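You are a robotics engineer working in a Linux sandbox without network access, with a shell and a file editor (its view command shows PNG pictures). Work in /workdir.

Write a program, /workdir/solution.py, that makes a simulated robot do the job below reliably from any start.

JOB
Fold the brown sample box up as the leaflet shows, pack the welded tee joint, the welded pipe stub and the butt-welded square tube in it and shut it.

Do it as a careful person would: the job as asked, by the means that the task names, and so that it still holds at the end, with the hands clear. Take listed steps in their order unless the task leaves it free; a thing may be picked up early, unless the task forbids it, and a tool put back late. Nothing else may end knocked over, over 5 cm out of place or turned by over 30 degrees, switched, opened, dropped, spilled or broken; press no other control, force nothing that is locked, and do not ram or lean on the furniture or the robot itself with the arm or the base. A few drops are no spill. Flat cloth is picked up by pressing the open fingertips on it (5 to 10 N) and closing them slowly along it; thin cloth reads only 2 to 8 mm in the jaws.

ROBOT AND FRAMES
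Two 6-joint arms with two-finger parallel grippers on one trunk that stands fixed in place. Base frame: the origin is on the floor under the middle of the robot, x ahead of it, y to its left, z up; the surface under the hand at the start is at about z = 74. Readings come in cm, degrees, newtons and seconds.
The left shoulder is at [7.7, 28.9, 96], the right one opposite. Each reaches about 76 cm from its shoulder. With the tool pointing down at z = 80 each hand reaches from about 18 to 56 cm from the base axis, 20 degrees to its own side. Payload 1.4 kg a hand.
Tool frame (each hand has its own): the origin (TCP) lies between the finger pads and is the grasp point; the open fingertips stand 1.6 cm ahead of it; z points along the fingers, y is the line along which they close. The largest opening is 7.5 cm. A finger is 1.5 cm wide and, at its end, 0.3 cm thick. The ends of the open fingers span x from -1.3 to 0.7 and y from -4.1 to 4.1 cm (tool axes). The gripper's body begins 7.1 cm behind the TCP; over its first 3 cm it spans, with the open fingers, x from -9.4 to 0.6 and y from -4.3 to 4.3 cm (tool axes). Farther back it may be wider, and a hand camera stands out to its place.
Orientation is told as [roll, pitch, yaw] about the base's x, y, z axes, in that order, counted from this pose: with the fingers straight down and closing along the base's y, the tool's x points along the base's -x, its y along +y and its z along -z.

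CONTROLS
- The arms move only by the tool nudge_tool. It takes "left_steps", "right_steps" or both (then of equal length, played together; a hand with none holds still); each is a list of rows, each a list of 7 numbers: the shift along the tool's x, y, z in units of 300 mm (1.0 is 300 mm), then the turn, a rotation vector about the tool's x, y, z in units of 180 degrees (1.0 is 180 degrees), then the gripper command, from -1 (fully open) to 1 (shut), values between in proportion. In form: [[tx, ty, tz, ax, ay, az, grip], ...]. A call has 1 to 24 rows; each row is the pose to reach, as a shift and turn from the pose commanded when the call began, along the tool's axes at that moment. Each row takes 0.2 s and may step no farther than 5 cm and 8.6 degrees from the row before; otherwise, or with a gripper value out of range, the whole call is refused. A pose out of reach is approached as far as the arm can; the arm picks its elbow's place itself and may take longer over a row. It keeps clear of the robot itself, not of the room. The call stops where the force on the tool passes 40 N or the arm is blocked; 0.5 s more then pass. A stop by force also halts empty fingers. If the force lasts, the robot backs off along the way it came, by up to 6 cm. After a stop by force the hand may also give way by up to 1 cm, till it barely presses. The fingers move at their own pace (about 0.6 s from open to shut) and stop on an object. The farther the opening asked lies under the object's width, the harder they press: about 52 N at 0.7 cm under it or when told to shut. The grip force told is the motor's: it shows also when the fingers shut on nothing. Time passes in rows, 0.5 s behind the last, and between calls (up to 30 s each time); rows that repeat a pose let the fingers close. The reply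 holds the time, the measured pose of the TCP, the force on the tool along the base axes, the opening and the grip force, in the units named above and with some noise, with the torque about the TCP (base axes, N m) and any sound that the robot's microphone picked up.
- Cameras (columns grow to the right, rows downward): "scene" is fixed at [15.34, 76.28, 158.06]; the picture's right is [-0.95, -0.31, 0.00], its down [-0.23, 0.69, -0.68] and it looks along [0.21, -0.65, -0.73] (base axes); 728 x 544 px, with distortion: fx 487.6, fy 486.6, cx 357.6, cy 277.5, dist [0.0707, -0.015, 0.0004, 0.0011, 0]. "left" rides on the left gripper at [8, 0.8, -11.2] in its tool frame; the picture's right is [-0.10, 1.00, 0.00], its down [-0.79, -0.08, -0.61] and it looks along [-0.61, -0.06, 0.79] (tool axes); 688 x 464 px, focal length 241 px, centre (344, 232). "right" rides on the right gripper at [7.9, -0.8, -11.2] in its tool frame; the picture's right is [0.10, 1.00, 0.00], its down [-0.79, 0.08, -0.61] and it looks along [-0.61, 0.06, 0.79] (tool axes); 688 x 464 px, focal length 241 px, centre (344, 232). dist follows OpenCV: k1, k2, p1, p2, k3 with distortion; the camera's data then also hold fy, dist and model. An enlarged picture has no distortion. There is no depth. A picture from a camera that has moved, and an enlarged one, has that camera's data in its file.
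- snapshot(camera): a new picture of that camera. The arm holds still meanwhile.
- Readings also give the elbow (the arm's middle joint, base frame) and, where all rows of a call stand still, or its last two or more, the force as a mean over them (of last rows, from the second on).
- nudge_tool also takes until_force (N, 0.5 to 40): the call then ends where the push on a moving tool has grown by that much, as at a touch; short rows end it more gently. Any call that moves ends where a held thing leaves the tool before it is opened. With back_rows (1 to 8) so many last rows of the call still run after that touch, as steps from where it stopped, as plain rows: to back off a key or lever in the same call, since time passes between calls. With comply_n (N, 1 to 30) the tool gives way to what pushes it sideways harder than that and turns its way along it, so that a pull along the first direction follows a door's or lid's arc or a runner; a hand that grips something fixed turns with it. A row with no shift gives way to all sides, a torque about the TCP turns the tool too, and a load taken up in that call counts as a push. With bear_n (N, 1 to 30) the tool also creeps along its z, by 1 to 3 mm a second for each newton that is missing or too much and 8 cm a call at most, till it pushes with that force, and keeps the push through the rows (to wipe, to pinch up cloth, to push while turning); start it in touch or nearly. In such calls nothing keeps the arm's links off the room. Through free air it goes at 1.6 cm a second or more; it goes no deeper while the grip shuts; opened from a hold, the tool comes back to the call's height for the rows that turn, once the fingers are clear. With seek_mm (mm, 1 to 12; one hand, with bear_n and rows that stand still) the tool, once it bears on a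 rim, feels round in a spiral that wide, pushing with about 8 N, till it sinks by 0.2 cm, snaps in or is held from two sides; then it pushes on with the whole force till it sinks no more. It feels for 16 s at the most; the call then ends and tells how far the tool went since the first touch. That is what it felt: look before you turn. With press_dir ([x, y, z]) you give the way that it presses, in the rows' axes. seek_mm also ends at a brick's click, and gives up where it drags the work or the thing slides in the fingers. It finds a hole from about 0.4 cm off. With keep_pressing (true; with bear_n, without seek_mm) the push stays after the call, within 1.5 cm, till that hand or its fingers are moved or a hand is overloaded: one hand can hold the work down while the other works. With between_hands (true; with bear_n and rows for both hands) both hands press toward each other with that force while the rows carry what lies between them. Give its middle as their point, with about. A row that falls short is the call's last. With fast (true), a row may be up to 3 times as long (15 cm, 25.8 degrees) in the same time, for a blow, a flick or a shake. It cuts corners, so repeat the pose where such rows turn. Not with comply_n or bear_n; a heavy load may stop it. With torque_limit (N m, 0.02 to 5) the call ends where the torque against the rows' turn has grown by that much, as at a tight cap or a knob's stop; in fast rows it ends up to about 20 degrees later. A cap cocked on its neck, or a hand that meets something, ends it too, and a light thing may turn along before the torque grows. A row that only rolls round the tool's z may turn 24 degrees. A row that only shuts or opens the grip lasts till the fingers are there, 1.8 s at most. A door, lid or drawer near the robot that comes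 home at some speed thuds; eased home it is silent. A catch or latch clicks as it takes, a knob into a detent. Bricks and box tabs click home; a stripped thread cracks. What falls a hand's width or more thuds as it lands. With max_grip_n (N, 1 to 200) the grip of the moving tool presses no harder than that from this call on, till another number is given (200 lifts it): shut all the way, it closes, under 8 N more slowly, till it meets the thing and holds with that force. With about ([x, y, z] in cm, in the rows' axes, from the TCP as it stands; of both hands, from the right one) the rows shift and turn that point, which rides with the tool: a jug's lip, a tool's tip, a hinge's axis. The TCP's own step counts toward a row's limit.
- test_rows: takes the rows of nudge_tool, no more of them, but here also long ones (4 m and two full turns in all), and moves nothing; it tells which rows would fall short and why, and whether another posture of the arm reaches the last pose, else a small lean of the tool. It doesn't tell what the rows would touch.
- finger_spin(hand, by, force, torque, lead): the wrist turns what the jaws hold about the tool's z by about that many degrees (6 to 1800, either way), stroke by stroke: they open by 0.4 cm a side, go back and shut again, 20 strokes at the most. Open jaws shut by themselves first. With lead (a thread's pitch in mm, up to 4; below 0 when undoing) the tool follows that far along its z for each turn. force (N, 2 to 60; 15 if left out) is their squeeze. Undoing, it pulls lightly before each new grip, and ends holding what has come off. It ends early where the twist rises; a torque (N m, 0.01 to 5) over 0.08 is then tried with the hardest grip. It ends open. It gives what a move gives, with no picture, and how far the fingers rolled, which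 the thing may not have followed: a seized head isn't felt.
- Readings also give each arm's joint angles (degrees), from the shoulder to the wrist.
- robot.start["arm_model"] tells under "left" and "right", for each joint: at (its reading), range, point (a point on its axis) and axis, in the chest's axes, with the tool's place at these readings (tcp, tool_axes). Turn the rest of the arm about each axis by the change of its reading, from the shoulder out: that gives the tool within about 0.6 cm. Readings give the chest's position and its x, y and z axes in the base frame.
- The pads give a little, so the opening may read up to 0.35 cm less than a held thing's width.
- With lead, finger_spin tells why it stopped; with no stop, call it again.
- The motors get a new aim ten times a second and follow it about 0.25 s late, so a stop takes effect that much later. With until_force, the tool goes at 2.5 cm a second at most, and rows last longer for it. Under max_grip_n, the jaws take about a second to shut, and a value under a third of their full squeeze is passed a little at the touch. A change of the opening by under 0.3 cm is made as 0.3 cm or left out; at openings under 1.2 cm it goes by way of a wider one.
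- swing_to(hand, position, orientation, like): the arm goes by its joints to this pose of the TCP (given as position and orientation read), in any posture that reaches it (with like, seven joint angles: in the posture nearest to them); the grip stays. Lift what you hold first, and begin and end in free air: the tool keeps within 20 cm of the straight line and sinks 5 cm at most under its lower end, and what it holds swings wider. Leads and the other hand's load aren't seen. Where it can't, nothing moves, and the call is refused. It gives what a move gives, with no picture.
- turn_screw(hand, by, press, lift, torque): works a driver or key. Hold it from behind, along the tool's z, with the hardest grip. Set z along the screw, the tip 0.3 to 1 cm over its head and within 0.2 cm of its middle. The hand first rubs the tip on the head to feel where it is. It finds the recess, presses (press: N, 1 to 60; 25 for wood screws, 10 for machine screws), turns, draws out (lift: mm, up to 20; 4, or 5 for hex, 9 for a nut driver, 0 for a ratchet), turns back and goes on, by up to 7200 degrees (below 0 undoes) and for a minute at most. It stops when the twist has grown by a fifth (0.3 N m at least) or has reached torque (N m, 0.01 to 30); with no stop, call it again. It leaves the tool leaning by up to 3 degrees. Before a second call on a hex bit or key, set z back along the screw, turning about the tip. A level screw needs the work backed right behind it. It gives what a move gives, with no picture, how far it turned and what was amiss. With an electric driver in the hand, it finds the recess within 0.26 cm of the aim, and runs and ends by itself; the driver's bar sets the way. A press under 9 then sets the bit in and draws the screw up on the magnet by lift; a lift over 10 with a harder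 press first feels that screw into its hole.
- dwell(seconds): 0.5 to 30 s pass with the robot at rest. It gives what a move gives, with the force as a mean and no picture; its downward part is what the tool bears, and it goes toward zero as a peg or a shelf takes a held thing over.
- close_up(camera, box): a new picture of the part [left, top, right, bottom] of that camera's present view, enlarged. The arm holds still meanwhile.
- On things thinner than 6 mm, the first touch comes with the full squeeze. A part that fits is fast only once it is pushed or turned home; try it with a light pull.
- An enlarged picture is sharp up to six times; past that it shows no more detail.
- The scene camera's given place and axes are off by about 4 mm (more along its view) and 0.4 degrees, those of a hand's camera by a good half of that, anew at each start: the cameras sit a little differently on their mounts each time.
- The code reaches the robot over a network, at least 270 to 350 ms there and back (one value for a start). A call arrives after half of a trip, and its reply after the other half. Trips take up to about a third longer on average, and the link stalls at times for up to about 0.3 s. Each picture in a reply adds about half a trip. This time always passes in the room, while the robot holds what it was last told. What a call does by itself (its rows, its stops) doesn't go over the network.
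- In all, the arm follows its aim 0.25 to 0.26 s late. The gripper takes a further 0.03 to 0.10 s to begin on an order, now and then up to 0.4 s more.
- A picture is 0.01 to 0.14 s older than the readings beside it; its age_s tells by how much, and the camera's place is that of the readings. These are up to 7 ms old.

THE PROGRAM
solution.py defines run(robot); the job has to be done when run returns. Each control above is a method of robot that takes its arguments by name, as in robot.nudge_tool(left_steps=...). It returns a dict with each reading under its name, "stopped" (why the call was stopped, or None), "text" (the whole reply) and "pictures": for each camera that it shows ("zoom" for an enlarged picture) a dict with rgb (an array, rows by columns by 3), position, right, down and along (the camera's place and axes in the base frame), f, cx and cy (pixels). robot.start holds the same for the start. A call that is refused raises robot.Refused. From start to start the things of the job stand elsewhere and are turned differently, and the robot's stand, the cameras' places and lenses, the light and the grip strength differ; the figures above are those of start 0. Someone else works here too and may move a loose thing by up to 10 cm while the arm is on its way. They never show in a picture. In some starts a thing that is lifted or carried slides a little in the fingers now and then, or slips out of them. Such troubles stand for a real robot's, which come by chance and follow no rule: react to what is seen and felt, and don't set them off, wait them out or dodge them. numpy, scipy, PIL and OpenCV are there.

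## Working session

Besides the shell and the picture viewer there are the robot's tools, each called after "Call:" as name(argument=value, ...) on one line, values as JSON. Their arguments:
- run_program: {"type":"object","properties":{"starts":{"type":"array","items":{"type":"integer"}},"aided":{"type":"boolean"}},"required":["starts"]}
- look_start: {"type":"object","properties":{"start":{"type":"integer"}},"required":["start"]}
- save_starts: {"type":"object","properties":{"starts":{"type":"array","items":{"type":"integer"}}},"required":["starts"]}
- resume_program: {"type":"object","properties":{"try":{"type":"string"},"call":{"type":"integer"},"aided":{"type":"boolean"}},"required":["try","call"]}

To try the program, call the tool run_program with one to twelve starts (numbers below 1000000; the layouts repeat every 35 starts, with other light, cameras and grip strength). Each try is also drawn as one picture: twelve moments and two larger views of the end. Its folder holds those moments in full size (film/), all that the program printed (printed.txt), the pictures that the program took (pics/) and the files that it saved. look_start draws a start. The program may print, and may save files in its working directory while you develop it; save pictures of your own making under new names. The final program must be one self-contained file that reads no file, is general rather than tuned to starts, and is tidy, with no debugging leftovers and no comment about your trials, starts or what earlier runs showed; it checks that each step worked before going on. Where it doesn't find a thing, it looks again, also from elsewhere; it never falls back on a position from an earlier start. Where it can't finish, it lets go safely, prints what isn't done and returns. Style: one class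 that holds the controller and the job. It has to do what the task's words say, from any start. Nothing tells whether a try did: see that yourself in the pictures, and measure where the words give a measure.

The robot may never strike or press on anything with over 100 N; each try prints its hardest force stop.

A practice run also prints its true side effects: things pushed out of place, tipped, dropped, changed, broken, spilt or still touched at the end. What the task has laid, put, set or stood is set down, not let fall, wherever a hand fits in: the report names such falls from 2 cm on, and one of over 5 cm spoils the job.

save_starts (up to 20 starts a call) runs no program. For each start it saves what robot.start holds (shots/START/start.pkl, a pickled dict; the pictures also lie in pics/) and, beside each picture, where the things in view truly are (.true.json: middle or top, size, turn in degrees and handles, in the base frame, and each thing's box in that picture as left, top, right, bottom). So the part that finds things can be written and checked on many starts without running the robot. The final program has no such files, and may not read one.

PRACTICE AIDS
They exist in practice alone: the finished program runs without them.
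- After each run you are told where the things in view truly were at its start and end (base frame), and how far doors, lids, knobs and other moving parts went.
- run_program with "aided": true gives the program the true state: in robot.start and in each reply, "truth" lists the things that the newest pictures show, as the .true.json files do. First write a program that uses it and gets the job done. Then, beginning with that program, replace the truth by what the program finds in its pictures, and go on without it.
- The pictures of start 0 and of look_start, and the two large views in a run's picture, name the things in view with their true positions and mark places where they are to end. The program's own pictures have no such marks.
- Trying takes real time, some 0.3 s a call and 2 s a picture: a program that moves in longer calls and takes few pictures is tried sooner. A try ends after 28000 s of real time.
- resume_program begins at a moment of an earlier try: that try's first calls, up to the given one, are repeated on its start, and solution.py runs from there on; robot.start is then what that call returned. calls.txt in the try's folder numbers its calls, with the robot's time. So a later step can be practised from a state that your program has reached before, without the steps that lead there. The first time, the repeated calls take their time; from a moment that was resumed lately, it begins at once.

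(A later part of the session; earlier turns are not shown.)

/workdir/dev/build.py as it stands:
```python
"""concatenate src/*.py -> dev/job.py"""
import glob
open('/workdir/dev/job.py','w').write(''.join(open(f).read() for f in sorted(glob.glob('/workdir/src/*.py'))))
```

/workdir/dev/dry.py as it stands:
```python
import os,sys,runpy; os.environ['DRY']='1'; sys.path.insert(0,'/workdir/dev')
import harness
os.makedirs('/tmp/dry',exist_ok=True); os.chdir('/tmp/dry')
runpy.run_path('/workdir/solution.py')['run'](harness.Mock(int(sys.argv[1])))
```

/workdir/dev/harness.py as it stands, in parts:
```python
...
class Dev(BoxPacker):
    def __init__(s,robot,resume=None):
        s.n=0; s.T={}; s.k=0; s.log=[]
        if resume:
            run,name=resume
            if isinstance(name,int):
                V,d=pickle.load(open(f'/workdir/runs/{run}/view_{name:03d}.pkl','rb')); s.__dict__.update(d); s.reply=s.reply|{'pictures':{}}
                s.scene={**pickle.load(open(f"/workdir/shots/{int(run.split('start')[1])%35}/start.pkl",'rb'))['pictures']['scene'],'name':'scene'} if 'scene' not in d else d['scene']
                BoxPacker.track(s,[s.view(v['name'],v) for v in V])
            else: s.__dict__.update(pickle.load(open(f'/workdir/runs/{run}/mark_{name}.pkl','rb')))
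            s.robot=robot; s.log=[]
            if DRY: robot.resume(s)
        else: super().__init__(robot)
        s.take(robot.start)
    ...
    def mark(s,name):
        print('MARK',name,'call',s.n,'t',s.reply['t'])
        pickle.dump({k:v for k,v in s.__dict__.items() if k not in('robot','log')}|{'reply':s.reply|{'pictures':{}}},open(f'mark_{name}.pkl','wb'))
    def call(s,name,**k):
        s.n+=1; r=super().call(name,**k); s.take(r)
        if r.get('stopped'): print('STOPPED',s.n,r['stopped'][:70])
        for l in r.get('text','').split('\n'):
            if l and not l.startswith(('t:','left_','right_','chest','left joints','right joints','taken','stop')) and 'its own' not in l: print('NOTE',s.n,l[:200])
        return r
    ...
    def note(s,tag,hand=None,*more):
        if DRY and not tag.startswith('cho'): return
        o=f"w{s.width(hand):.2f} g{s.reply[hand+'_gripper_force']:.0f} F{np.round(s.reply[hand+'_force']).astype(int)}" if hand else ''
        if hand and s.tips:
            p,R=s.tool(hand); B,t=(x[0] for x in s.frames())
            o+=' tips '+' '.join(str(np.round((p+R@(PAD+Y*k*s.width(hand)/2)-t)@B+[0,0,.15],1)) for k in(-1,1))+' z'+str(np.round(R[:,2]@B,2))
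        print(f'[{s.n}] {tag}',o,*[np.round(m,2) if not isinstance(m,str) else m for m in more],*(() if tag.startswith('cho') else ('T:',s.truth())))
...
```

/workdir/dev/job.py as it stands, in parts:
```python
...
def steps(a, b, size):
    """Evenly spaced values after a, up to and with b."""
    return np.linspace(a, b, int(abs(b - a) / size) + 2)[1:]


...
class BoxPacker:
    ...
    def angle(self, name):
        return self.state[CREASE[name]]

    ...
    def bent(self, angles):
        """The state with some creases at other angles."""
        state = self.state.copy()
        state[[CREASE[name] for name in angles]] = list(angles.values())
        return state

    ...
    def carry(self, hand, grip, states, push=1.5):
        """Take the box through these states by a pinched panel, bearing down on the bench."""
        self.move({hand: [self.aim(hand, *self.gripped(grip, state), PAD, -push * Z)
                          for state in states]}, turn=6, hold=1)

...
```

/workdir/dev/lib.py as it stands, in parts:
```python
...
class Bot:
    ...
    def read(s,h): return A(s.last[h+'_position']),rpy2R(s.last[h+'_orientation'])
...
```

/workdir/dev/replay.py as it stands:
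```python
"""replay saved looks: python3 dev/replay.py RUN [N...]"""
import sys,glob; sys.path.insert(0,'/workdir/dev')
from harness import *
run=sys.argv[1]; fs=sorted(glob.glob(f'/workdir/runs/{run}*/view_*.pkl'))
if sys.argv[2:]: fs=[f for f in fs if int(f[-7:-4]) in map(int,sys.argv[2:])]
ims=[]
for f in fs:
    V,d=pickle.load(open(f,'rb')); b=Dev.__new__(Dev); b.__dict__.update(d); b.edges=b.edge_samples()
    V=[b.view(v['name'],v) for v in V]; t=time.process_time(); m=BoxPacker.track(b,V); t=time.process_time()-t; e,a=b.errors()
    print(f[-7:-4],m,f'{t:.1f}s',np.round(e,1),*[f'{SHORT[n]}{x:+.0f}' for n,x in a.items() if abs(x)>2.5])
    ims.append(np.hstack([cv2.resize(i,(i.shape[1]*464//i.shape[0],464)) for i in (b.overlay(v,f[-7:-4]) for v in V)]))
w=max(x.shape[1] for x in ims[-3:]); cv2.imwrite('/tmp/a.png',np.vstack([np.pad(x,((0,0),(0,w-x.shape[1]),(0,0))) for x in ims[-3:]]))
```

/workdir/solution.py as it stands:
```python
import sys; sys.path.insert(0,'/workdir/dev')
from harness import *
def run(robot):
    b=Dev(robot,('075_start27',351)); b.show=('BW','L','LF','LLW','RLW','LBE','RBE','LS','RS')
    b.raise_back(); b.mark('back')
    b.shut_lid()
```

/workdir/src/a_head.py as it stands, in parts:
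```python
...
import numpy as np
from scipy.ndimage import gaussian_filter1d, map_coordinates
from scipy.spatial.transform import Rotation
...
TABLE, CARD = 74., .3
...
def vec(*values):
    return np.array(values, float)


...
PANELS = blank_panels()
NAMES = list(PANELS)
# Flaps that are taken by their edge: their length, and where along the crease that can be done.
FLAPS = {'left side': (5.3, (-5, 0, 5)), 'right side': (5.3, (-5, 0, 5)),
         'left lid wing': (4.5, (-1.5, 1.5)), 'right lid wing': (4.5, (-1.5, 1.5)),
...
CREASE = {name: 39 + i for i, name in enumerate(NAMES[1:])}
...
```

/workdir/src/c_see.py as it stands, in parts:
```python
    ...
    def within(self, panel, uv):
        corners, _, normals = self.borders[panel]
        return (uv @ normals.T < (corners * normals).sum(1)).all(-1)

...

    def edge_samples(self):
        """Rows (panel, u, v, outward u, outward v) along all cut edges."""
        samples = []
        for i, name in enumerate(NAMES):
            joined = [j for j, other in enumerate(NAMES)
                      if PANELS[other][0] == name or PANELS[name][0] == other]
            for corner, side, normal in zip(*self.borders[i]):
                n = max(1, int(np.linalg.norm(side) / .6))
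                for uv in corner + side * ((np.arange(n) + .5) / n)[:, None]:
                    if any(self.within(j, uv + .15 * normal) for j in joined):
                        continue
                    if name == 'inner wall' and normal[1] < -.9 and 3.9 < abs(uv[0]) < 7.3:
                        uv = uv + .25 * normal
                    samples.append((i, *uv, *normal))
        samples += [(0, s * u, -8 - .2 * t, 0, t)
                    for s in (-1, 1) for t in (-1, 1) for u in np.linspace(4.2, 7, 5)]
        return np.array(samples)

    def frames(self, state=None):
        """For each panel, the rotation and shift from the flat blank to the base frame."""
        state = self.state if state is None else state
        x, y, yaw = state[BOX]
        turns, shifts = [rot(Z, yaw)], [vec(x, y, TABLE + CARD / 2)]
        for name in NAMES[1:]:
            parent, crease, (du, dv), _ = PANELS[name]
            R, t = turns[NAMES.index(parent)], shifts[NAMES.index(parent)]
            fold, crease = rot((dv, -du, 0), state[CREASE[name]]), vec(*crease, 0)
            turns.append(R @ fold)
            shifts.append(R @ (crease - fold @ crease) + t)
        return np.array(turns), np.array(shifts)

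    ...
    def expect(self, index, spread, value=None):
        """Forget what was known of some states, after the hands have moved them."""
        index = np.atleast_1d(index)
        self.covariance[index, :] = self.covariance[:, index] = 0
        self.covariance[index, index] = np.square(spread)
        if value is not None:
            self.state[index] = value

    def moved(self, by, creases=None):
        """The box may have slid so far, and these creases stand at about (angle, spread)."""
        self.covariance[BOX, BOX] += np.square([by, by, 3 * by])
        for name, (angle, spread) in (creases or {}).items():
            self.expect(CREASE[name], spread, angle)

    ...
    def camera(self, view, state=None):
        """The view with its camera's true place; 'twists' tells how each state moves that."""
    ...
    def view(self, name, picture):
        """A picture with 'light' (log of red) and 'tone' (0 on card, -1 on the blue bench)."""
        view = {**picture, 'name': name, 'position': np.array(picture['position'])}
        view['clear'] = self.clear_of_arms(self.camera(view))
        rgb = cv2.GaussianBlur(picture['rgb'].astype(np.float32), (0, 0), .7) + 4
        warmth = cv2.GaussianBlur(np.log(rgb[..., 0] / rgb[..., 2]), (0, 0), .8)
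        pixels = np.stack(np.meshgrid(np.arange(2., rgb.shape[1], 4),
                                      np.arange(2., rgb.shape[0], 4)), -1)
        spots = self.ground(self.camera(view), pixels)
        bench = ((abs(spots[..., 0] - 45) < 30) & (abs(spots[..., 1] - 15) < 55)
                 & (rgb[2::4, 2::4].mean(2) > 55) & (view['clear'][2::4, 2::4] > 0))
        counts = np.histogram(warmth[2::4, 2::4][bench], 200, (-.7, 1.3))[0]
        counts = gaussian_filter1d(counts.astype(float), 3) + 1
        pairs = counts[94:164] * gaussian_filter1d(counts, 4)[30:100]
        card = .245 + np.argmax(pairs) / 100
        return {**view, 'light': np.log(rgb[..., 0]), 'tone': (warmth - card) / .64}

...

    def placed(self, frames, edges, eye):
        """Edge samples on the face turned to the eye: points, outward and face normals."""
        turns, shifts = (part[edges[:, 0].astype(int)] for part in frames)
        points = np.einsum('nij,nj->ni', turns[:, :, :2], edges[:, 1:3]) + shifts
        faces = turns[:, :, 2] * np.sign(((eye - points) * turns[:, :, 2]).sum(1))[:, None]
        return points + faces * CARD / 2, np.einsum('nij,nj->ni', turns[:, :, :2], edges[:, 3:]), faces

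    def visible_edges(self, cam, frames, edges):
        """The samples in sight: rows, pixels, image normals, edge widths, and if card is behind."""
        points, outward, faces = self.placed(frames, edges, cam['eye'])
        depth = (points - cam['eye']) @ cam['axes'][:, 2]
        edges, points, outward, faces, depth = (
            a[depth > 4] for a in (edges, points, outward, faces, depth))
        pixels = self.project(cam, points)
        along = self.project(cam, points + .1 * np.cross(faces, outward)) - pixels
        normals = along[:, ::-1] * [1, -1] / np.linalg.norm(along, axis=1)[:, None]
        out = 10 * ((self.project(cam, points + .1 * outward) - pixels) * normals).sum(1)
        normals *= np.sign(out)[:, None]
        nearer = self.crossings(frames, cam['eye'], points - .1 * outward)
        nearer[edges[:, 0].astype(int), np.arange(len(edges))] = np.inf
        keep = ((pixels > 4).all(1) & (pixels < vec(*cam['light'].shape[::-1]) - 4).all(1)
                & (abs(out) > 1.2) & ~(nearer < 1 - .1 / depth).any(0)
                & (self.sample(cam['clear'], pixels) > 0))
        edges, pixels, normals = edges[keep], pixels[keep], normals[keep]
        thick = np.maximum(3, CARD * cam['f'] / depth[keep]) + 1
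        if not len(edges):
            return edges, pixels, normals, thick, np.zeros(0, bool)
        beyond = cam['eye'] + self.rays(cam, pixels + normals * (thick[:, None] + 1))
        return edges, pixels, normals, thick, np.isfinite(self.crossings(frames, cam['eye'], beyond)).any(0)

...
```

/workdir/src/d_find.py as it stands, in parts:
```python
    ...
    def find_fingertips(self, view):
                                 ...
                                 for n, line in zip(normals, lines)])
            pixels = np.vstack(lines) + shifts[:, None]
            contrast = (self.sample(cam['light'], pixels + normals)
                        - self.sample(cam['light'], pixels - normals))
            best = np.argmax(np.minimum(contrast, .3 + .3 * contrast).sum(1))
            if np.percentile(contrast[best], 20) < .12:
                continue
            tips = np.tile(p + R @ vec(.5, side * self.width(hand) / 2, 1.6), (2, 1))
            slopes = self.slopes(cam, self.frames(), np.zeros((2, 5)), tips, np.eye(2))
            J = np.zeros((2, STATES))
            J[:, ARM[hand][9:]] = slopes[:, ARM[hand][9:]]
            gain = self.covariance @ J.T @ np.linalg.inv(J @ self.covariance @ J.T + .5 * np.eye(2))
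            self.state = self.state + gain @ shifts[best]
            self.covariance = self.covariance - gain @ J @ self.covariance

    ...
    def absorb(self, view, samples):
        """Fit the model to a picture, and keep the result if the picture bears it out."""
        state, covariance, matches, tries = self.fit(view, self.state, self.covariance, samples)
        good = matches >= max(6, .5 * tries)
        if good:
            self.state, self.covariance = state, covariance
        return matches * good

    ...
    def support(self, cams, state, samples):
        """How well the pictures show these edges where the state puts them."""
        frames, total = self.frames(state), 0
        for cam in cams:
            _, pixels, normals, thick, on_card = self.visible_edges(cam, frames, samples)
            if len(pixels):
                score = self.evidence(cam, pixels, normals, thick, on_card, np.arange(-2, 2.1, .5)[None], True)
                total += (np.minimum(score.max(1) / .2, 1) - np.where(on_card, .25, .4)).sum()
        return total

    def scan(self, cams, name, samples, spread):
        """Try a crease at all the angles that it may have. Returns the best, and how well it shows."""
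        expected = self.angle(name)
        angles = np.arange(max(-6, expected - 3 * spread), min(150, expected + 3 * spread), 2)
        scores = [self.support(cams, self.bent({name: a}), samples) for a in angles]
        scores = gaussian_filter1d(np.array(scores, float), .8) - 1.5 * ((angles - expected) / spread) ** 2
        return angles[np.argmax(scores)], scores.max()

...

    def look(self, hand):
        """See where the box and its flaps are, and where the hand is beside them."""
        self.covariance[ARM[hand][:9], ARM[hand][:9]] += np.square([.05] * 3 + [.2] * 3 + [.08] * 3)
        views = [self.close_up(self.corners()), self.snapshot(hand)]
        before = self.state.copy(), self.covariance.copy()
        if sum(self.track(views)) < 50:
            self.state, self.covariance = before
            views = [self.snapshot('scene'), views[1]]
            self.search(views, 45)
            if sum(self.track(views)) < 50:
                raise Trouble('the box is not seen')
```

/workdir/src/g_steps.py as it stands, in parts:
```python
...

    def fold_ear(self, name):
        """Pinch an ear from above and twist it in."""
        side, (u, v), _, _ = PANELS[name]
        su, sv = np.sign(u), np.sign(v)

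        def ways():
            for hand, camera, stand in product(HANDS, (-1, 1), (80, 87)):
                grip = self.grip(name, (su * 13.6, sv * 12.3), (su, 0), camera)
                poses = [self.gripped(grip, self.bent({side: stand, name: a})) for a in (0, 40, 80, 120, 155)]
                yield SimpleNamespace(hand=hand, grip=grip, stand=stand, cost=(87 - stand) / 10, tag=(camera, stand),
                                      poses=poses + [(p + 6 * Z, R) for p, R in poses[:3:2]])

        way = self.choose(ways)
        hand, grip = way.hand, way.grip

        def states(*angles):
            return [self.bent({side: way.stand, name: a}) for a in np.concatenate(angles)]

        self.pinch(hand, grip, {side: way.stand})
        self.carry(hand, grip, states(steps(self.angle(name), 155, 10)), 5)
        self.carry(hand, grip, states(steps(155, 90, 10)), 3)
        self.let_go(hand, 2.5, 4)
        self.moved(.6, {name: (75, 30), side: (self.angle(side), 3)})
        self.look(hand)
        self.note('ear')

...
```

Call:
resume_program(try="075_start27", call=351, aided=true)

```text
start 27: the program crashed; ended at 852 s after 36 calls; force stops 0; side effects: none; picture: runs/077_start27/film.png
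truly, at the start (base frame, cm): brown sample box middle [42.6, 14.8, 74.1], turned 8.0 degrees; welded tee joint middle [27.0, -19.1, 75.3], turned 24.0 degrees; brown sample box inside top [42.5, 15.0, 74.3], turned 8.0 degrees; welded pipe stub middle [38.2, -19.8, 75.3], turned 172.0 degrees; butt-welded square tube middle [48.7, -13.4, 75.2], turned 116.0 degrees; brown sample box inner wall middle [44.8, -2.3, 74.1], turned to -0.0 degrees (shut 90.0, open 0.0); brown sample box left front ear middle [31.4, 2.0, 74.1], turned to -0.0 degrees (shut 90.0, open 0.0); brown sample box wall top middle [44.4, 0.7, 74.1], turned to -0.0 degrees (shut 90.0, open 0.0); brown sample box left side middle [29.9, 13.2, 74.1], turned to 0.0 degrees (shut 90.0, open 0.0); brown sample box front wall middle [44.1, 3.6, 74.1], turned to -0.0 degrees (shut 90.0, open 0.0); brown sample box left back ear middle [28.4, 24.3, 74.1], turned to 0.0 degrees (shut 90.0, open 0.0); brown sample box back wall middle [41.1, 26.1, 74.1], turned to -0.0 degrees (shut 90.0, open 0.0); brown sample box right front ear middle [56.7, 5.4, 74.1], turned to -0.0 degrees (shut 90.0, open 0.0); brown sample box left lid wing middle [27.9, 35.6, 74.1], turned to 0.0 degrees (shut 90.0, open 0.0); brown sample box right side middle [55.3, 16.5, 74.1], turned to 0.0 degrees (shut 90.0, open 0.0); brown sample box lid middle [39.6, 36.8, 74.1], turned to 0.0 degrees (shut 90.0, open 0.0)
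truly, at the end (base frame, cm): brown sample box middle [33.8, 18.1, 74.1], turned -24.0 degrees; welded tee joint middle [27.0, -19.1, 75.3], turned 24.0 degrees; brown sample box inside top [33.9, 18.2, 74.3], turned -24.0 degrees; welded pipe stub middle [38.2, -19.8, 75.3], turned 172.0 degrees; butt-welded square tube middle [48.7, -13.4, 75.2], turned 116.0 degrees; brown sample box left lid wing middle [32.7, 39.9, 82.6], turned to 87.0 degrees (shut 90.0, open 0.0); brown sample box left back ear middle [30.7, 29.1, 76.9], turned to 81.2 degrees (shut 90.0, open 0.0); brown sample box lid middle [42.1, 36.7, 80.7], turned to 10.5 degrees (shut 90.0, open 0.0); brown sample box lid flap middle [44.6, 42.4, 87.4], turned to 69.6 degrees (shut 90.0, open 0.0); brown sample box back wall middle [38.3, 28.2, 75.2], turned to 23.0 degrees (shut 90.0, open 0.0); brown sample box left side middle [24.5, 22.2, 76.8], turned to 88.7 degrees (shut 90.0, open 0.0); brown sample box right back ear middle [44.0, 23.1, 76.9], turned to 81.3 degrees (shut 90.0, open 0.0); brown sample box right lid wing middle [50.8, 31.9, 82.6], turned to 83.1 degrees (shut 90.0, open 0.0); brown sample box wall top middle [30.4, 10.5, 79.5], turned to 80.7 degrees (shut 90.0, open 0.0); brown sample box inner wall middle [30.6, 10.8, 77.0], turned to 98.4 degrees (shut 90.0, open 0.0); brown sample box right side middle [43.2, 13.9, 76.8], turned to 88.6 degrees (shut 90.0, open 0.0)
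truly, parts that move: brown sample box inner wall turns from 90 (shut) to 0 (open) degrees: -0 at the start, -0 to 98.4 on the way, 98.4 at the end; brown sample box left front ear turns from 90 (shut) to 0 (open) degrees: -0 at the start, -0 to -0 on the way, -0 at the end; brown sample box wall top turns from 90 (shut) to 0 (open) degrees: -0 at the start, -0 to 87.8 on the way, 80.7 at the end; brown sample box left side turns from 90 (shut) to 0 (open) degrees: 0 at the start, 0 to 89.1 on the way, 88.7 at the end; brown sample box front wall turns from 90 (shut) to 0 (open) degrees: -0 at the start, -0 to 89.6 on the way, 89.6 at the end; brown sample box left back ear turns from 90 (shut) to 0 (open) degrees: 0 at the start, 0 to 87.2 on the way, 81.2 at the end; brown sample box back wall turns from 90 (shut) to 0 (open) degrees: -0 at the start, -0 to 61.4 on the way, 23 at the end; brown sample box right front ear turns from 90 (shut) to 0 (open) degrees: -0 at the start, -0 to 89.6 on the way, 89.6 at the end
[351] choose  4.11 [ 33.  19. -28.]
[357] pinched w0.21 g52 F[1 0 1] T: LF=70 LS=89 LBE=80 LLW=92 RS=90 RBE=78 RLW=83 |33.4,18.5,-14 tilt 1 z74.3
[362] look [114, 0] [-0.1  0.6  0.1] WT+10 LF+5 LBE+7 LLW+3 RBE+9 BAD
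[362] choose  7.22 [ 33.74  18.96 -27.  ]
[362] chose  left ('left lid wing', -1, -20) ((4, 4, 0.15), 1, -25, 28) 7.22
[368] held w0.00 g37 F[ 0  0 10] T: LF=70 LS=89 LBE=80 LLW=92 RS=89 RBE=78 RLW=83 |34.2,18.6,-27
[373] pinched w0.21 g52 F[0 1 0] T: LF=70 LS=89 LBE=80 LLW=89 RS=89 RBE=78 RLW=83 |34.2,18.6,-27
[374] up w0.21 g52 F[ 5  2 -4] T: BW=15 L=5 LF=70 LS=89 LBE=80 LLW=88 RS=89 RBE=78 RLW=83 |34.2,18.6,-27
[375] up w0.21 g52 F[ 2  1 -3] T: BW=20 L=20 LF=70 LS=89 LBE=80 LLW=85 RS=89 RBE=79 RLW=83 |34.0,18.4,-25 tilt 3 z74.7
[376] up w0.21 g52 F[ 4  3 -4] T: BW=27 L=34 LF=70 LS=88 LBE=82 LLW=83 RS=88 RBE=81 RLW=83 |33.5,18.1,-22 tilt 5 z75.1
[377] up w0.21 g52 F[-1  4 -1] T: BW=60 L=26 LF=70 LS=89 LBE=87 LLW=84 RS=89 RBE=87 RLW=83 |33.5,18.0,-22 tilt 2 z74.5
[379] back w0.21 g52 F[-3  0 -2] T: BW=38 L=10 LF=70 LS=89 LBE=84 LLW=87 RS=89 RBE=84 RLW=83 |33.8,18.1,-24 tilt 1 z74.4
WARN call 383 gap 6.4 joint 0 plat 15.2
[386] look [0, 0] [ 0.2  0.5 -3. ] WT+15 IW-7 BW-9 L+12 LLW+5 RS+4 RBE-3 BAD
[387] look [0, 0] [ 2.7  5.5 -0. ] WT+7 IW-7 BW+37 L-4 LLW+5 RBE-3 BAD
Traceback (most recent call last):
  File "solution.py", line 5, in run
    b.raise_back(); b.mark('back')
    ~~~~~~~~~~~~^^
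  File "/workdir/dev/job.py", line 1337, in raise_back
    self.look(hand); self.note('raised')
    ~~~~~~~~~^^^^^^
  File "/workdir/dev/job.py", line 815, in look
    raise Trouble('the box is not seen')
job.Trouble: the box is not seen
```

```bash
cd /workdir && python3 dev/replay.py 077 362 386
```

```text
362 [np.int64(114), np.int64(0)] 1.1s [-0.1  0.6  0.1] WT+10 LF+5 LBE+7 LLW+3 RBE+9
386 [np.int64(0), np.int64(0)] 1.4s [ 0.2  0.5 -3. ] WT+15 IW-7 BW-9 L+12 LLW+5 RS+4 RBE-3
```

View /tmp/a.png

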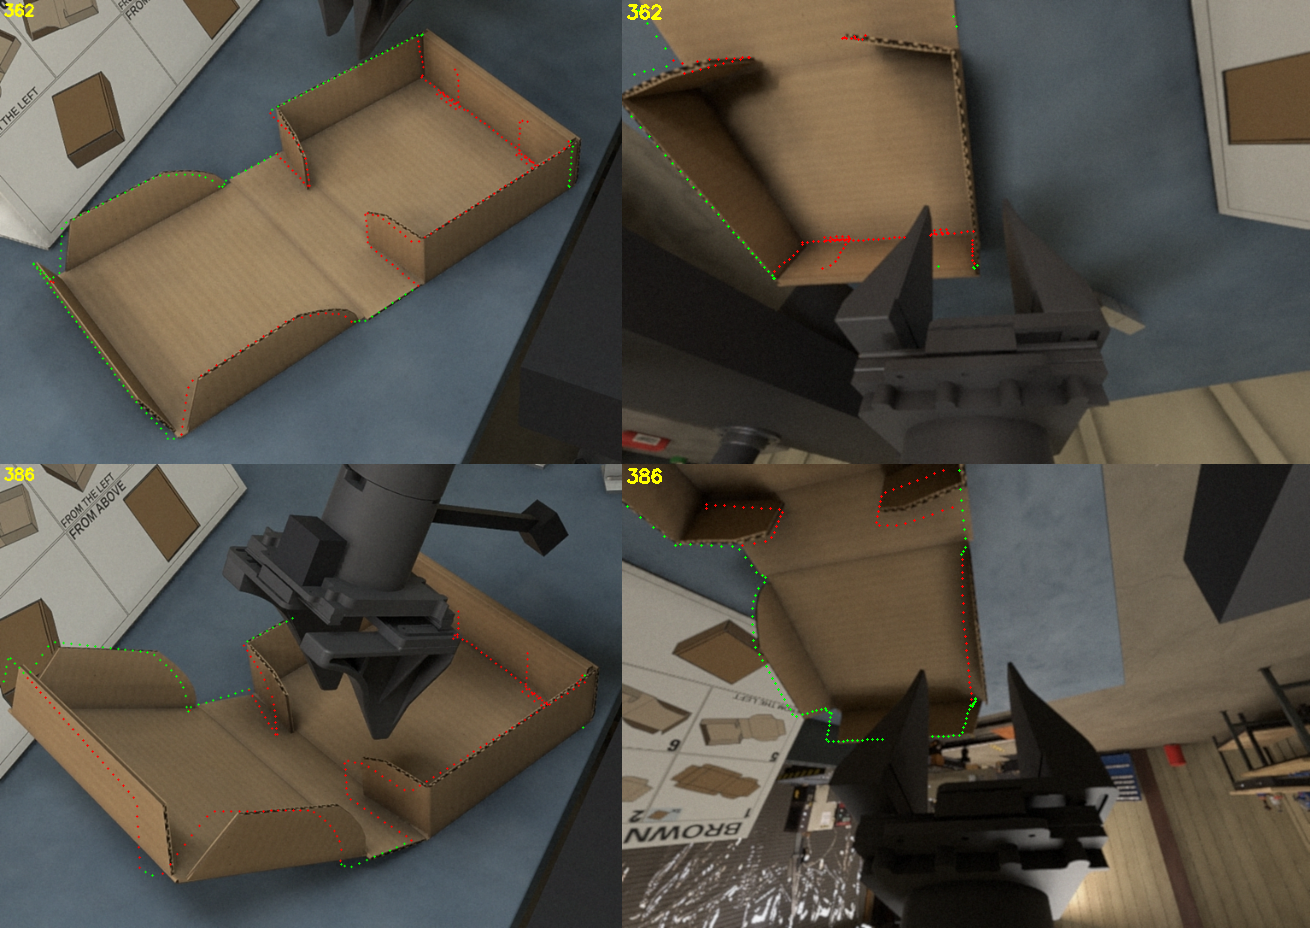

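```bash
cd /workdir && cat runs/062_start27/solution.py | tail -15; cat runs/062_start27/printed.txt | cut -c1-200 | tail -20; grep -h -i "ear" runs/050_start27/printed.txt | cut -c1-160 | head; grep -h "BE=1[0-9][0-9]\|FE=1[0-9][0-9]" runs/0[34]*/printed.txt | cut -c1-170 | tail -22
```

```text
import sys; sys.path.insert(0,'/workdir/dev')
from harness import *
def run(robot):
    b=Dev(robot,('048_start27','s1'))
    name='left side'
    for T in (30,60,120):
        way,=b.choose(lambda:b.ways_to_lift(name,(135,)))
        hand=way.hand; lap=b.take_flap(hand,way.place)
        b.swing(hand,b.flap(*way.place),lap,steps(87,way.top,8)); b.note('top',hand)
        for _ in range(T//30): b.call('dwell',seconds=30)
        b.note('held',hand)
        b.swing(hand,b.flap(*way.place),lap,steps(way.top,90,8))
        b.let_go(hand,6,5); b.moved(1,{name:(85,20)}); b.look(hand); b.note('swung')
    for _ in range(3): b.call('dwell',seconds=30); b.snapshot('left'); b.note('wait')
[53] chose  left ('left side', 0, 1, 135) 6.82
[58] pinched w0.23 g52 F[ 0 -1  0] T: LS=86 LFE=-2 LBE=-2 |38.4,15.8,35
[59] top w0.21 g52 F[-2 -1  4] T: LS=134 LFE=-2 LBE=-2 |38.6,15.8,34
[60] held w0.21 g52 F[-1  1  4] T: LS=134 LFE=-2 LBE=-2 |38.6,15.8,34
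[65] swung  T: LS=83 LFE=-2 LBE=-2 |38.6,15.9,34
[65] choose  6.42 6.42 [38.2  16.28 34.27]
[65] chose  left ('left side', 5, 1, 135) 6.42
[70] pinched w0.23 g52 F[-1  0  1] T: LS=86 LFE=-2 LBE=-2 |38.6,15.9,34
[71] top w0.21 g52 F[0 1 3] T: LS=134 LFE=-2 LBE=-2 |38.8,15.8,34
[73] held w0.21 g53 F[ 0 -1  4] T: LS=134 LFE=-2 LBE=-2 |38.8,15.8,34
[78] swung  T: LS=83 LFE=-2 LBE=-2 |38.8,16.0,35
[78] choose  7.08 7.08 [38.39 16.34 34.75]
[78] chose  left ('left side', 5, 1, 135) 7.08
[83] pinched w0.21 g52 F[0 0 0] T: LS=86 LFE=-2 LBE=-2 |38.8,16.0,35
[84] top w0.21 g52 F[-1  0  4] T: LS=134 LFE=-2 LBE=-2 |39.0,16.0,35
[88] held w0.21 g52 F[-1  0  4] T: LS=134 LFE=-2 LBE=-2 |39.0,16.0,35
[93] swung  T: LS=83 LFE=-2 LBE=-2 |39.0,16.1,35
[95] wait  T: LS=83 LFE=-2 LBE=-2 |39.0,16.1,35
[97] wait  T: LS=83 LFE=-2 LBE=-2 |39.0,16.1,35
[99] wait  T: LS=83 LFE=-2 LBE=-2 |39.0,16.1,35
[90] ear  T: LS=83 LFE=-2 LBE=81 RS=83 |38.4,18.5,7
[102] ear  T: LS=82 LFE=81 LBE=81 RS=83 |38.3,18.6,7
[114] ear  T: LS=82 LFE=81 LBE=81 RS=83 RBE=81 |38.3,18.6,7
[137] ear  T: LS=83 LFE=81 LBE=81 RS=83 RFE=81 RBE=81 |38.3,24.5,-7
MARK ears call 137 t 302.6
[50] ear w7.50 g0 F[1 1 0] T: LS=53 RS=80 RBE=117 |38.5,12.2,14
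[51] ear w1.84 g1 F[2 2 2] T: LS=53 RS=60 RBE=158 |38.5,12.2,14
[60] ear w4.35 g0 F[-1  2  2] T: LS=87 LBE=114 RS=76 |42.2,8.9,-1
[61] ear w1.65 g1 F[-2  2  1] T: LS=79 LBE=147 RS=76 |42.2,8.9,-1
[72] ear w4.29 g0 F[2 2 1] T: LS=81 LFE=122 LBE=76 RS=76 |42.2,8.9,-1
[73] ear w1.65 g0 F[-3 -3  2] T: LS=78 LFE=148 LBE=76 RS=76 |42.2,8.9,-1
[98] carried w0.21 g52 F[2 0 5] T: LS=61 LFE=77 LBE=76 RS=89 RBE=153 |39.0,7.7,-6
[113] carried w0.21 g48 F[-9 -6  5] T: LS=61 LFE=77 LBE=76 RS=89 RFE=149 RBE=80 |35.1,7.1,-9
[159] roll w5.24 g48 F[-2 -5  4] T: FW=79 WT=-11 IW=103 LS=67 LFE=113 LBE=76 RS=77 RFE=86 RBE=80 |33.6,7.0,-7
[160] roll w5.19 g45 F[-2 -4  6] T: FW=93 WT=-11 IW=103 LS=78 LFE=140 LBE=76 RS=80 RFE=107 RBE=80 |33.6,7.0,-7
[161] roll w5.15 g43 F[ 1 -1  9] T: FW=93 WT=-6 IW=100 LS=80 LFE=143 LBE=76 RS=80 RFE=108 RBE=80 |33.6,7.0,-7
[162] roll w5.13 g42 F[ 2  2 12] T: FW=93 WT=-6 IW=100 LS=81 LFE=144 LBE=76 RS=81 RFE=108 RBE=80 |33.6,7.0,-7
[163] roll w5.15 g43 F[-5 -6 13] T: FW=93 WT=-2 IW=97 LS=83 LFE=146 LBE=76 RS=81 RFE=109 RBE=80 |33.6,7.0,-7
[164] squeezed w5.15 g43 F[ 0  0 13] T: FW=93 WT=-2 IW=97 LS=83 LFE=146 LBE=76 RS=81 RFE=109 RBE=80 |33.6,7.0,-7
[166] done  T: FW=83 IW=99 BW=10 LS=75 LFE=128 LBE=76 RS=79 RFE=88 RBE=80 |33.7,7.1,-7 tilt 10 z75.6
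```

```bash
cd /workdir
python3 - <<'E'
s=open('/workdir/src/g_steps.py').read()
s=s.replace("def fold_ear(self, name):","def fold_ear(self, name, top=155, r=4., wait=0):")
s=s.replace("(su * 13.6, sv * 12.3)","(su * 13.6, sv * (8.32 + r))").replace("for a in (0, 40, 80, 120, 155)]","for a in (self.angle(name), 80, 120, top)]")
s=s.replace("""states(steps(self.angle(name), 155, 10)), 5)
        self.carry(hand, grip, states(steps(155, 90, 10)), 3)""","""states(steps(self.angle(name), top, 10)), 5)
        if wait: self.call('dwell', seconds=wait)
        self.note('top', hand)
        self.carry(hand, grip, states(steps(top, 95, 10)), 3)""")
open('/workdir/src/g_steps.py','w').write(s)
E
cat > solution.py <<'E'
import sys; sys.path.insert(0,'/workdir/dev')
from harness import *
def run(robot):
    b=Dev(robot,('075_start27',351)); b.show=('BW','L','LF','LLW','RLW','LBE','RBE','LS','RS')
    b.fold_ear('left back ear',160,4,30)
    b.fold_ear('right back ear',172,4.7,30)
    b.mark('ears')
E
timeout 300 python3 dev/dry.py 27 2>&1 | tail
```

```text
[351] choose  5.78 [ 32.39  19.01 -14.21]
[351] chose  left (-1, 87) None 5.78
[363] choose  9.0 [ 32.39  19.01 -14.21]
[363] chose  left (-1, 87) None 9.0
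MARK ears call 375 t 756.9
```

Call:
resume_program(try="075_start27", call=351, aided=true)

```text
start 27: the program ran to its end; ended at 871 s after 25 calls; force stops 0; side effects: none; picture: runs/078_start27/film.png
truly, at the start (base frame, cm): brown sample box middle [42.6, 14.8, 74.1], turned 8.0 degrees; welded tee joint middle [27.0, -19.1, 75.3], turned 24.0 degrees; brown sample box inside top [42.5, 15.0, 74.3], turned 8.0 degrees; welded pipe stub middle [38.2, -19.8, 75.3], turned 172.0 degrees; butt-welded square tube middle [48.7, -13.4, 75.2], turned 116.0 degrees; brown sample box inner wall middle [44.8, -2.3, 74.1], turned to -0.0 degrees (shut 90.0, open 0.0); brown sample box left front ear middle [31.4, 2.0, 74.1], turned to -0.0 degrees (shut 90.0, open 0.0); brown sample box wall top middle [44.4, 0.7, 74.1], turned to -0.0 degrees (shut 90.0, open 0.0); brown sample box left side middle [29.9, 13.2, 74.1], turned to 0.0 degrees (shut 90.0, open 0.0); brown sample box front wall middle [44.1, 3.6, 74.1], turned to -0.0 degrees (shut 90.0, open 0.0); brown sample box left back ear middle [28.4, 24.3, 74.1], turned to 0.0 degrees (shut 90.0, open 0.0); brown sample box back wall middle [41.1, 26.1, 74.1], turned to -0.0 degrees (shut 90.0, open 0.0); brown sample box right front ear middle [56.7, 5.4, 74.1], turned to -0.0 degrees (shut 90.0, open 0.0); brown sample box left lid wing middle [27.9, 35.6, 74.1], turned to 0.0 degrees (shut 90.0, open 0.0); brown sample box right side middle [55.3, 16.5, 74.1], turned to 0.0 degrees (shut 90.0, open 0.0); brown sample box lid middle [39.6, 36.8, 74.1], turned to 0.0 degrees (shut 90.0, open 0.0)
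truly, at the end (base frame, cm): brown sample box middle [32.8, 16.7, 74.1], turned -7.0 degrees; welded tee joint middle [27.0, -19.1, 75.3], turned 24.0 degrees; brown sample box inside top [32.8, 16.9, 74.3], turned -7.0 degrees; welded pipe stub middle [38.2, -19.8, 75.3], turned 172.0 degrees; butt-welded square tube middle [48.7, -13.4, 75.2], turned 116.0 degrees; brown sample box right back ear middle [41.1, 24.3, 76.8], turned to 86.8 degrees (shut 90.0, open 0.0); brown sample box back wall middle [34.2, 28.0, 74.2], turned to 0.0 degrees (shut 90.0, open 0.0); brown sample box right side middle [42.9, 15.5, 76.8], turned to 89.3 degrees (shut 90.0, open 0.0); brown sample box left back ear middle [26.6, 25.7, 76.8], turned to 94.3 degrees (shut 90.0, open 0.0); brown sample box right lid wing middle [45.4, 37.8, 76.2], turned to 83.1 degrees (shut 90.0, open 0.0); brown sample box lid middle [35.5, 38.7, 74.2], turned to -0.0 degrees (shut 90.0, open 0.0); brown sample box right front ear middle [39.0, 7.6, 76.8], turned to 89.6 degrees (shut 90.0, open 0.0); brown sample box wall top middle [31.8, 8.4, 79.5], turned to 87.6 degrees (shut 90.0, open 0.0); brown sample box inner wall middle [31.8, 8.8, 76.9], turned to 91.6 degrees (shut 90.0, open 0.0); brown sample box left side middle [22.7, 18.0, 76.8], turned to 89.1 degrees (shut 90.0, open 0.0); brown sample box front wall middle [31.8, 8.1, 76.8], turned to 89.5 degrees (shut 90.0, open 0.0)
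truly, parts that move: brown sample box inner wall turns from 90 (shut) to 0 (open) degrees: -0 at the start, -0 to 91.6 on the way, 91.6 at the end; brown sample box left front ear turns from 90 (shut) to 0 (open) degrees: -0 at the start, -0 to 89.6 on the way, 89.6 at the end; brown sample box wall top turns from 90 (shut) to 0 (open) degrees: -0 at the start, -0 to 87.8 on the way, 87.6 at the end; brown sample box left side turns from 90 (shut) to 0 (open) degrees: 0 at the start, 0 to 89.2 on the way, 89.1 at the end; brown sample box front wall turns from 90 (shut) to 0 (open) degrees: -0 at the start, -0 to 89.5 on the way, 89.5 at the end; brown sample box left back ear turns from 90 (shut) to 0 (open) degrees: 0 at the start, 0 to 160 on the way, 94.3 at the end; brown sample box back wall turns from 90 (shut) to 0 (open) degrees: -0 at the start, -0.1 to 0.7 on the way, 0 at the end; brown sample box right front ear turns from 90 (shut) to 0 (open) degrees: -0 at the start, -0 to 89.6 on the way, 89.6 at the end
[351] choose  5.78 [ 32.39  19.01 -14.21]
[351] chose  left (-1, 87) None 5.78
[356] pinched w0.21 g52 F[ 2 -1  0] T: LF=70 LS=89 LBE=80 LLW=92 RS=90 RBE=78 RLW=83 |33.1,18.6,-14
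[358] top w0.21 g52 F[0 2 6] T: LF=70 LS=89 LBE=160 LLW=92 RS=90 RBE=78 RLW=83 |32.9,18.7,-13 tilt 1 z74.3
[363] ear  T: LF=70 LS=89 LBE=94 LLW=92 RS=90 RBE=78 RLW=83 |32.4,18.7,-15
[363] choose  9.0 [ 31.64  19.12 -15.14]
[363] chose  left (-1, 87) None 9.0
[368] pinched w0.21 g52 F[-1  0  1] T: LF=70 LS=89 LBE=94 LLW=92 RS=90 RBE=78 RLW=83 |32.5,18.7,-15 tilt 1 z74.3
[370] top w0.21 g52 F[-2  1  6] T: LF=70 LS=89 LBE=94 LLW=92 RS=89 RBE=163 RLW=83 |32.7,16.8,-7 tilt 2 z74.5
[375] look [0, 0] [-0.7  2.1 -8.1] LF+5 LLW+3 RBE+17 BAD
[376] ear  T: LF=70 LS=89 LBE=94 LLW=92 RS=89 RBE=87 RLW=83 |32.8,16.7,-7
MARK ears call 376 t 867.5
```

```bash
cd /workdir
python3 - <<'E'
s=open('src/c_see.py').read()
a=s.index("    def edge_samples"); z=s.index("    def frames(")
s=s[:a]+'''    def edge_samples(self):
        """Rows (panel, u, v, outward u, outward v, is a crease) along all cut edges and creases."""
        samples = []
        for i, name in enumerate(NAMES):
            children = [j for j, other in enumerate(NAMES) if PANELS[other][0] == name]
            for corner, side, normal in zip(*self.borders[i]):
                n = max(1, int(np.linalg.norm(side) / .6))
                for uv in corner + side * ((np.arange(n) + .5) / n)[:, None]:
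                    if any(self.within(j, uv + .15 * normal) for j in children):
                        continue
                    if name == 'inner wall' and normal[1] < -.9 and 3.9 < abs(uv[0]) < 7.3:
                        uv = uv + .25 * normal
                    samples.append((i, *uv, *normal, normal @ PANELS[name][2] < -.999))
        samples += [(0, s * u, -8 - .2 * t, 0, t, 0)
                    for s in (-1, 1) for t in (-1, 1) for u in np.linspace(4.2, 7, 5)]
        return np.array(samples)

'''+s[z:]
a=s.index("    def placed("); z=s.index("    def visible_edges")
s=s[:a]+'''    def placed(self, frames, edges, eye):
        """Edge samples as the eye sees them: points, outward and face normals.

        A crease shows only where it is the rim of both its panels; elsewhere its normal is zero.
        """
        panels, creases = edges[:, 0].astype(int), edges[:, 5:] > 0
        turns, shifts = (part[panels] for part in frames)
        points = np.einsum('nij,nj->ni', turns[:, :, :2], edges[:, 1:3]) + shifts
        outward = np.einsum('nij,nj->ni', turns[:, :, :2], edges[:, 3:5])
        faces = turns[:, :, 2] * np.sign(((eye - points) * turns[:, :, 2]).sum(1))[:, None]
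        along = np.cross(faces, outward)
        rim = np.cross(along, eye - points)
        rim /= np.linalg.norm(rim, axis=1)[:, None]
        parents = np.einsum('nij,nj->ni', frames[0][PARENTS[panels], :, :2], edges[:, 3:5])
        shows = (rim * parents).sum(1)[:, None] < -.03
        return (points + np.where(creases, rim, faces) * CARD / 2, np.where(creases, rim * shows, outward),
                np.where(creases, np.cross(rim, along), faces))

'''+s[z:]
s=s.replace("""        edges, points, outward, faces, depth = (
            a[depth > 4] for a in (edges, points, outward, faces, depth))""","""        ahead = (depth > 4) & outward.any(1)
        edges, points, outward, faces, depth = (a[ahead] for a in (edges, points, outward, faces, depth))""")
s=s.replace("""        nearer[edges[:, 0].astype(int), np.arange(len(edges))] = np.inf
""","""        panels = edges[:, 0].astype(int)
        nearer[[panels, np.where(edges[:, 5], PARENTS[panels], panels)], np.arange(len(edges))] = np.inf
""")
open('src/c_see.py','w').write(s)
s=open('src/a_head.py').read()
s=s.replace("NAMES = list(PANELS)\n","NAMES = list(PANELS)\nPARENTS = np.array([NAMES.index(PANELS[name][0] or name) for name in NAMES])\n")
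open('src/a_head.py','w').write(s)
s=open('src/d_find.py').read()
s=s.replace("np.zeros((2, 5))","np.zeros((2, 6))")
a=s.index("    def scan(self"); z=s.index("    def look(self")
s=s[:a]+'''    def scan(self, cams, spreads, samples):
        """Try some creases at all the angles that they may have. Returns the best, and how well they show."""
        expected, spread = vec(*map(self.angle, spreads)), vec(*spreads.values())
        grid = np.stack(np.meshgrid(*[np.arange(max(-6, a - 3 * s), min(150, a + 3 * s), 1 + len(spreads))
                                      for a, s in zip(expected, spread)]), -1)
        scores = np.apply_along_axis(
            lambda angles: self.support(cams, self.bent(dict(zip(spreads, angles))), samples), -1, grid)
        scores = gaussian_filter(scores, .7) - 1.5 * (((grid - expected) / spread) ** 2).sum(-1)
        return grid[np.unravel_index(scores.argmax(), scores.shape)], scores.max()

    def track(self, views):
        """Bring the model up to date: first the box's place, then each crease that has moved."""
        spread = {name: np.sqrt(self.covariance[i, i]) for name, i in CREASE.items()}
        doubtful = [name for name in CREASE if spread[name] > 3.5]

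        def carried(names):
            return self.carried_by[self.edges[:, 0].astype(int)][:, np.isin(NAMES[1:], names)].any(1)

        renewed = carried(doubtful)
        matches = [self.absorb(view, self.edges[~renewed]) for view in views]
        cams = [self.camera(view) for view in views]
        for name in CREASE:
            group = {other: spread[other] for other in doubtful if name in (other, PANELS[other][0])}
            group = group if name in group and len(group) < 3 else {name: spread[name]} if name in group else {}
            doubtful = [other for other in doubtful if other not in group]
            own = carried([name]) & ~carried(doubtful)
            suspect = (self.angle(name) > 10 and .05 < spread[name] <= 3.5 and sum(matches) > 50
                       and self.support(cams, self.state, self.edges[own]) < 0)
            if group or suspect:
                angles, shown = self.scan(cams, group or {name: 12}, self.edges[own])
                if group or shown > 5:
                    self.expect([CREASE[other] for other in group or [name]], 3, angles)
                    renewed |= own
        return [count + self.absorb(view, self.edges[renewed]) for count, view in zip(matches, views)]

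'''+s[z:]
s=s.replace("frames, total = self.frames(state), 0","frames, total = self.frames(state), 0.")
open('src/d_find.py','w').write(s)
s=open('src/a_head.py').read()
s=s.replace("gaussian_filter1d, map","gaussian_filter, map"); open('src/a_head.py','w').write(s)
s=open('src/c_see.py').read()
s=s.replace("gaussian_filter1d","gaussian_filter"); open('src/c_see.py','w').write(s)
E
sed -i "s/print(f\[-7:-4\],m,/print(f[-7:-4],list(map(int,m)),/" dev/replay.py
sed -i "s/            s.robot=robot; s.log=\[\]/            s.robot=robot; s.log=[]; s.edges=s.edge_samples()/; s/s.__dict__.update(d); s.reply/s.__dict__.update(d); s.edges=s.edge_samples(); s.reply/" dev/harness.py
for r in 074 075 076 078 077; do python3 dev/replay.py $r; done;  python3 dev/replay.py 077 362 386
```

```text
258 [191, 95] 0.4s [-0.4 -0.   0.1]
267 [194, 88] 0.4s [-0.3  0.   0. ] LLW-4
279 [218, 96] 0.6s [-0.3  0.  -0.3]
283 [248, 88] 0.4s [-0.3  0.  -0.3]
290 [258, 54] 0.5s [-0.4 -0.1 -0.3]
294 [273, 78] 0.5s [-0.4 -0.1 -0.3]
303 [274, 74] 0.6s [-0.4  0.   0.1]
315 [266, 89] 0.8s [-0.4 -0.  -0.2]
318 [258, 125] 0.5s [-0.4 -0.  -0.2]
327 [241, 109] 0.7s [-0.4  0.1 -0.3]
339 [225, 151] 0.9s [-0.4 -0.  -0.1] LF+5
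342 [191, 60] 0.5s [-0.4 -0.  -0.1] LF+4
351 [177, 25] 0.7s [-0.3  0.  -0.2] LF+16 LLW+4
352 [202, 25] 0.6s [-0.3  0.  -0.2] LF+16 LLW+5
355 [266, 85] 0.5s [-0.3  0.  -0.2] LF+5 LLW+3
362 [206, 81] 0.6s [-0.3  0.1  0. ] LF+5 LLW+3
371 [0, 109] 0.6s [ 0.   0.5 -0.9] LF+5 LLW+3
385 [135, 108] 1.0s [-0.3 -0.   0.2] BW+19 L-34 LF+19 LLW+4
388 [306, 96] 0.6s [-0.2 -0.1  0.3]
395 [308, 93] 0.6s [-0.2  0.1  0. ]
401 [275, 149] 0.5s [-0.2  0.1  0. ]
407 [244, 151] 0.6s [-0.2  0.1  0. ]
354 [205, 187] 0.6s [-0.3  0.  -0.2] LF+5 LLW+3
363 [163, 137] 1.0s [-0.1  0.  -0.1] LF+5 LLW+3
366 [260, 125] 0.5s [-0.3  0.1 -0.2] LF+5 LLW+3
375 [0, 0] 1.0s [-0.7  2.1 -8.1] LF+5 LLW+3 RBE+17
376 [205, 108] 0.9s [-0.1 -0.  -0. ] LF+5 LLW+3 RBE+4
355 [264, 91] 0.5s [-0.3  0.  -0.2] LF+5 LLW+3
362 [251, 86] 0.7s [-0.3 -0.   0.1] LF-3 LLW+3
371 [173, 125] 0.3s [-0.1 -0.   0.1]
386 [230, 108] 2.0s [-0.1 -0.1 -0.1] WT+7 IW-7 LLW+5 RBE-3
387 [0, 0] 2.0s [ 2.7  5.5 -0. ] WT+7 IW-7 BW+28 L-16 LLW+5 RBE-3
362 [251, 86] 0.7s [-0.3 -0.   0.1] LF-3 LLW+3
386 [230, 108] 2.1s [-0.1 -0.1 -0.1] WT+7 IW-7 LLW+5 RBE-3
```

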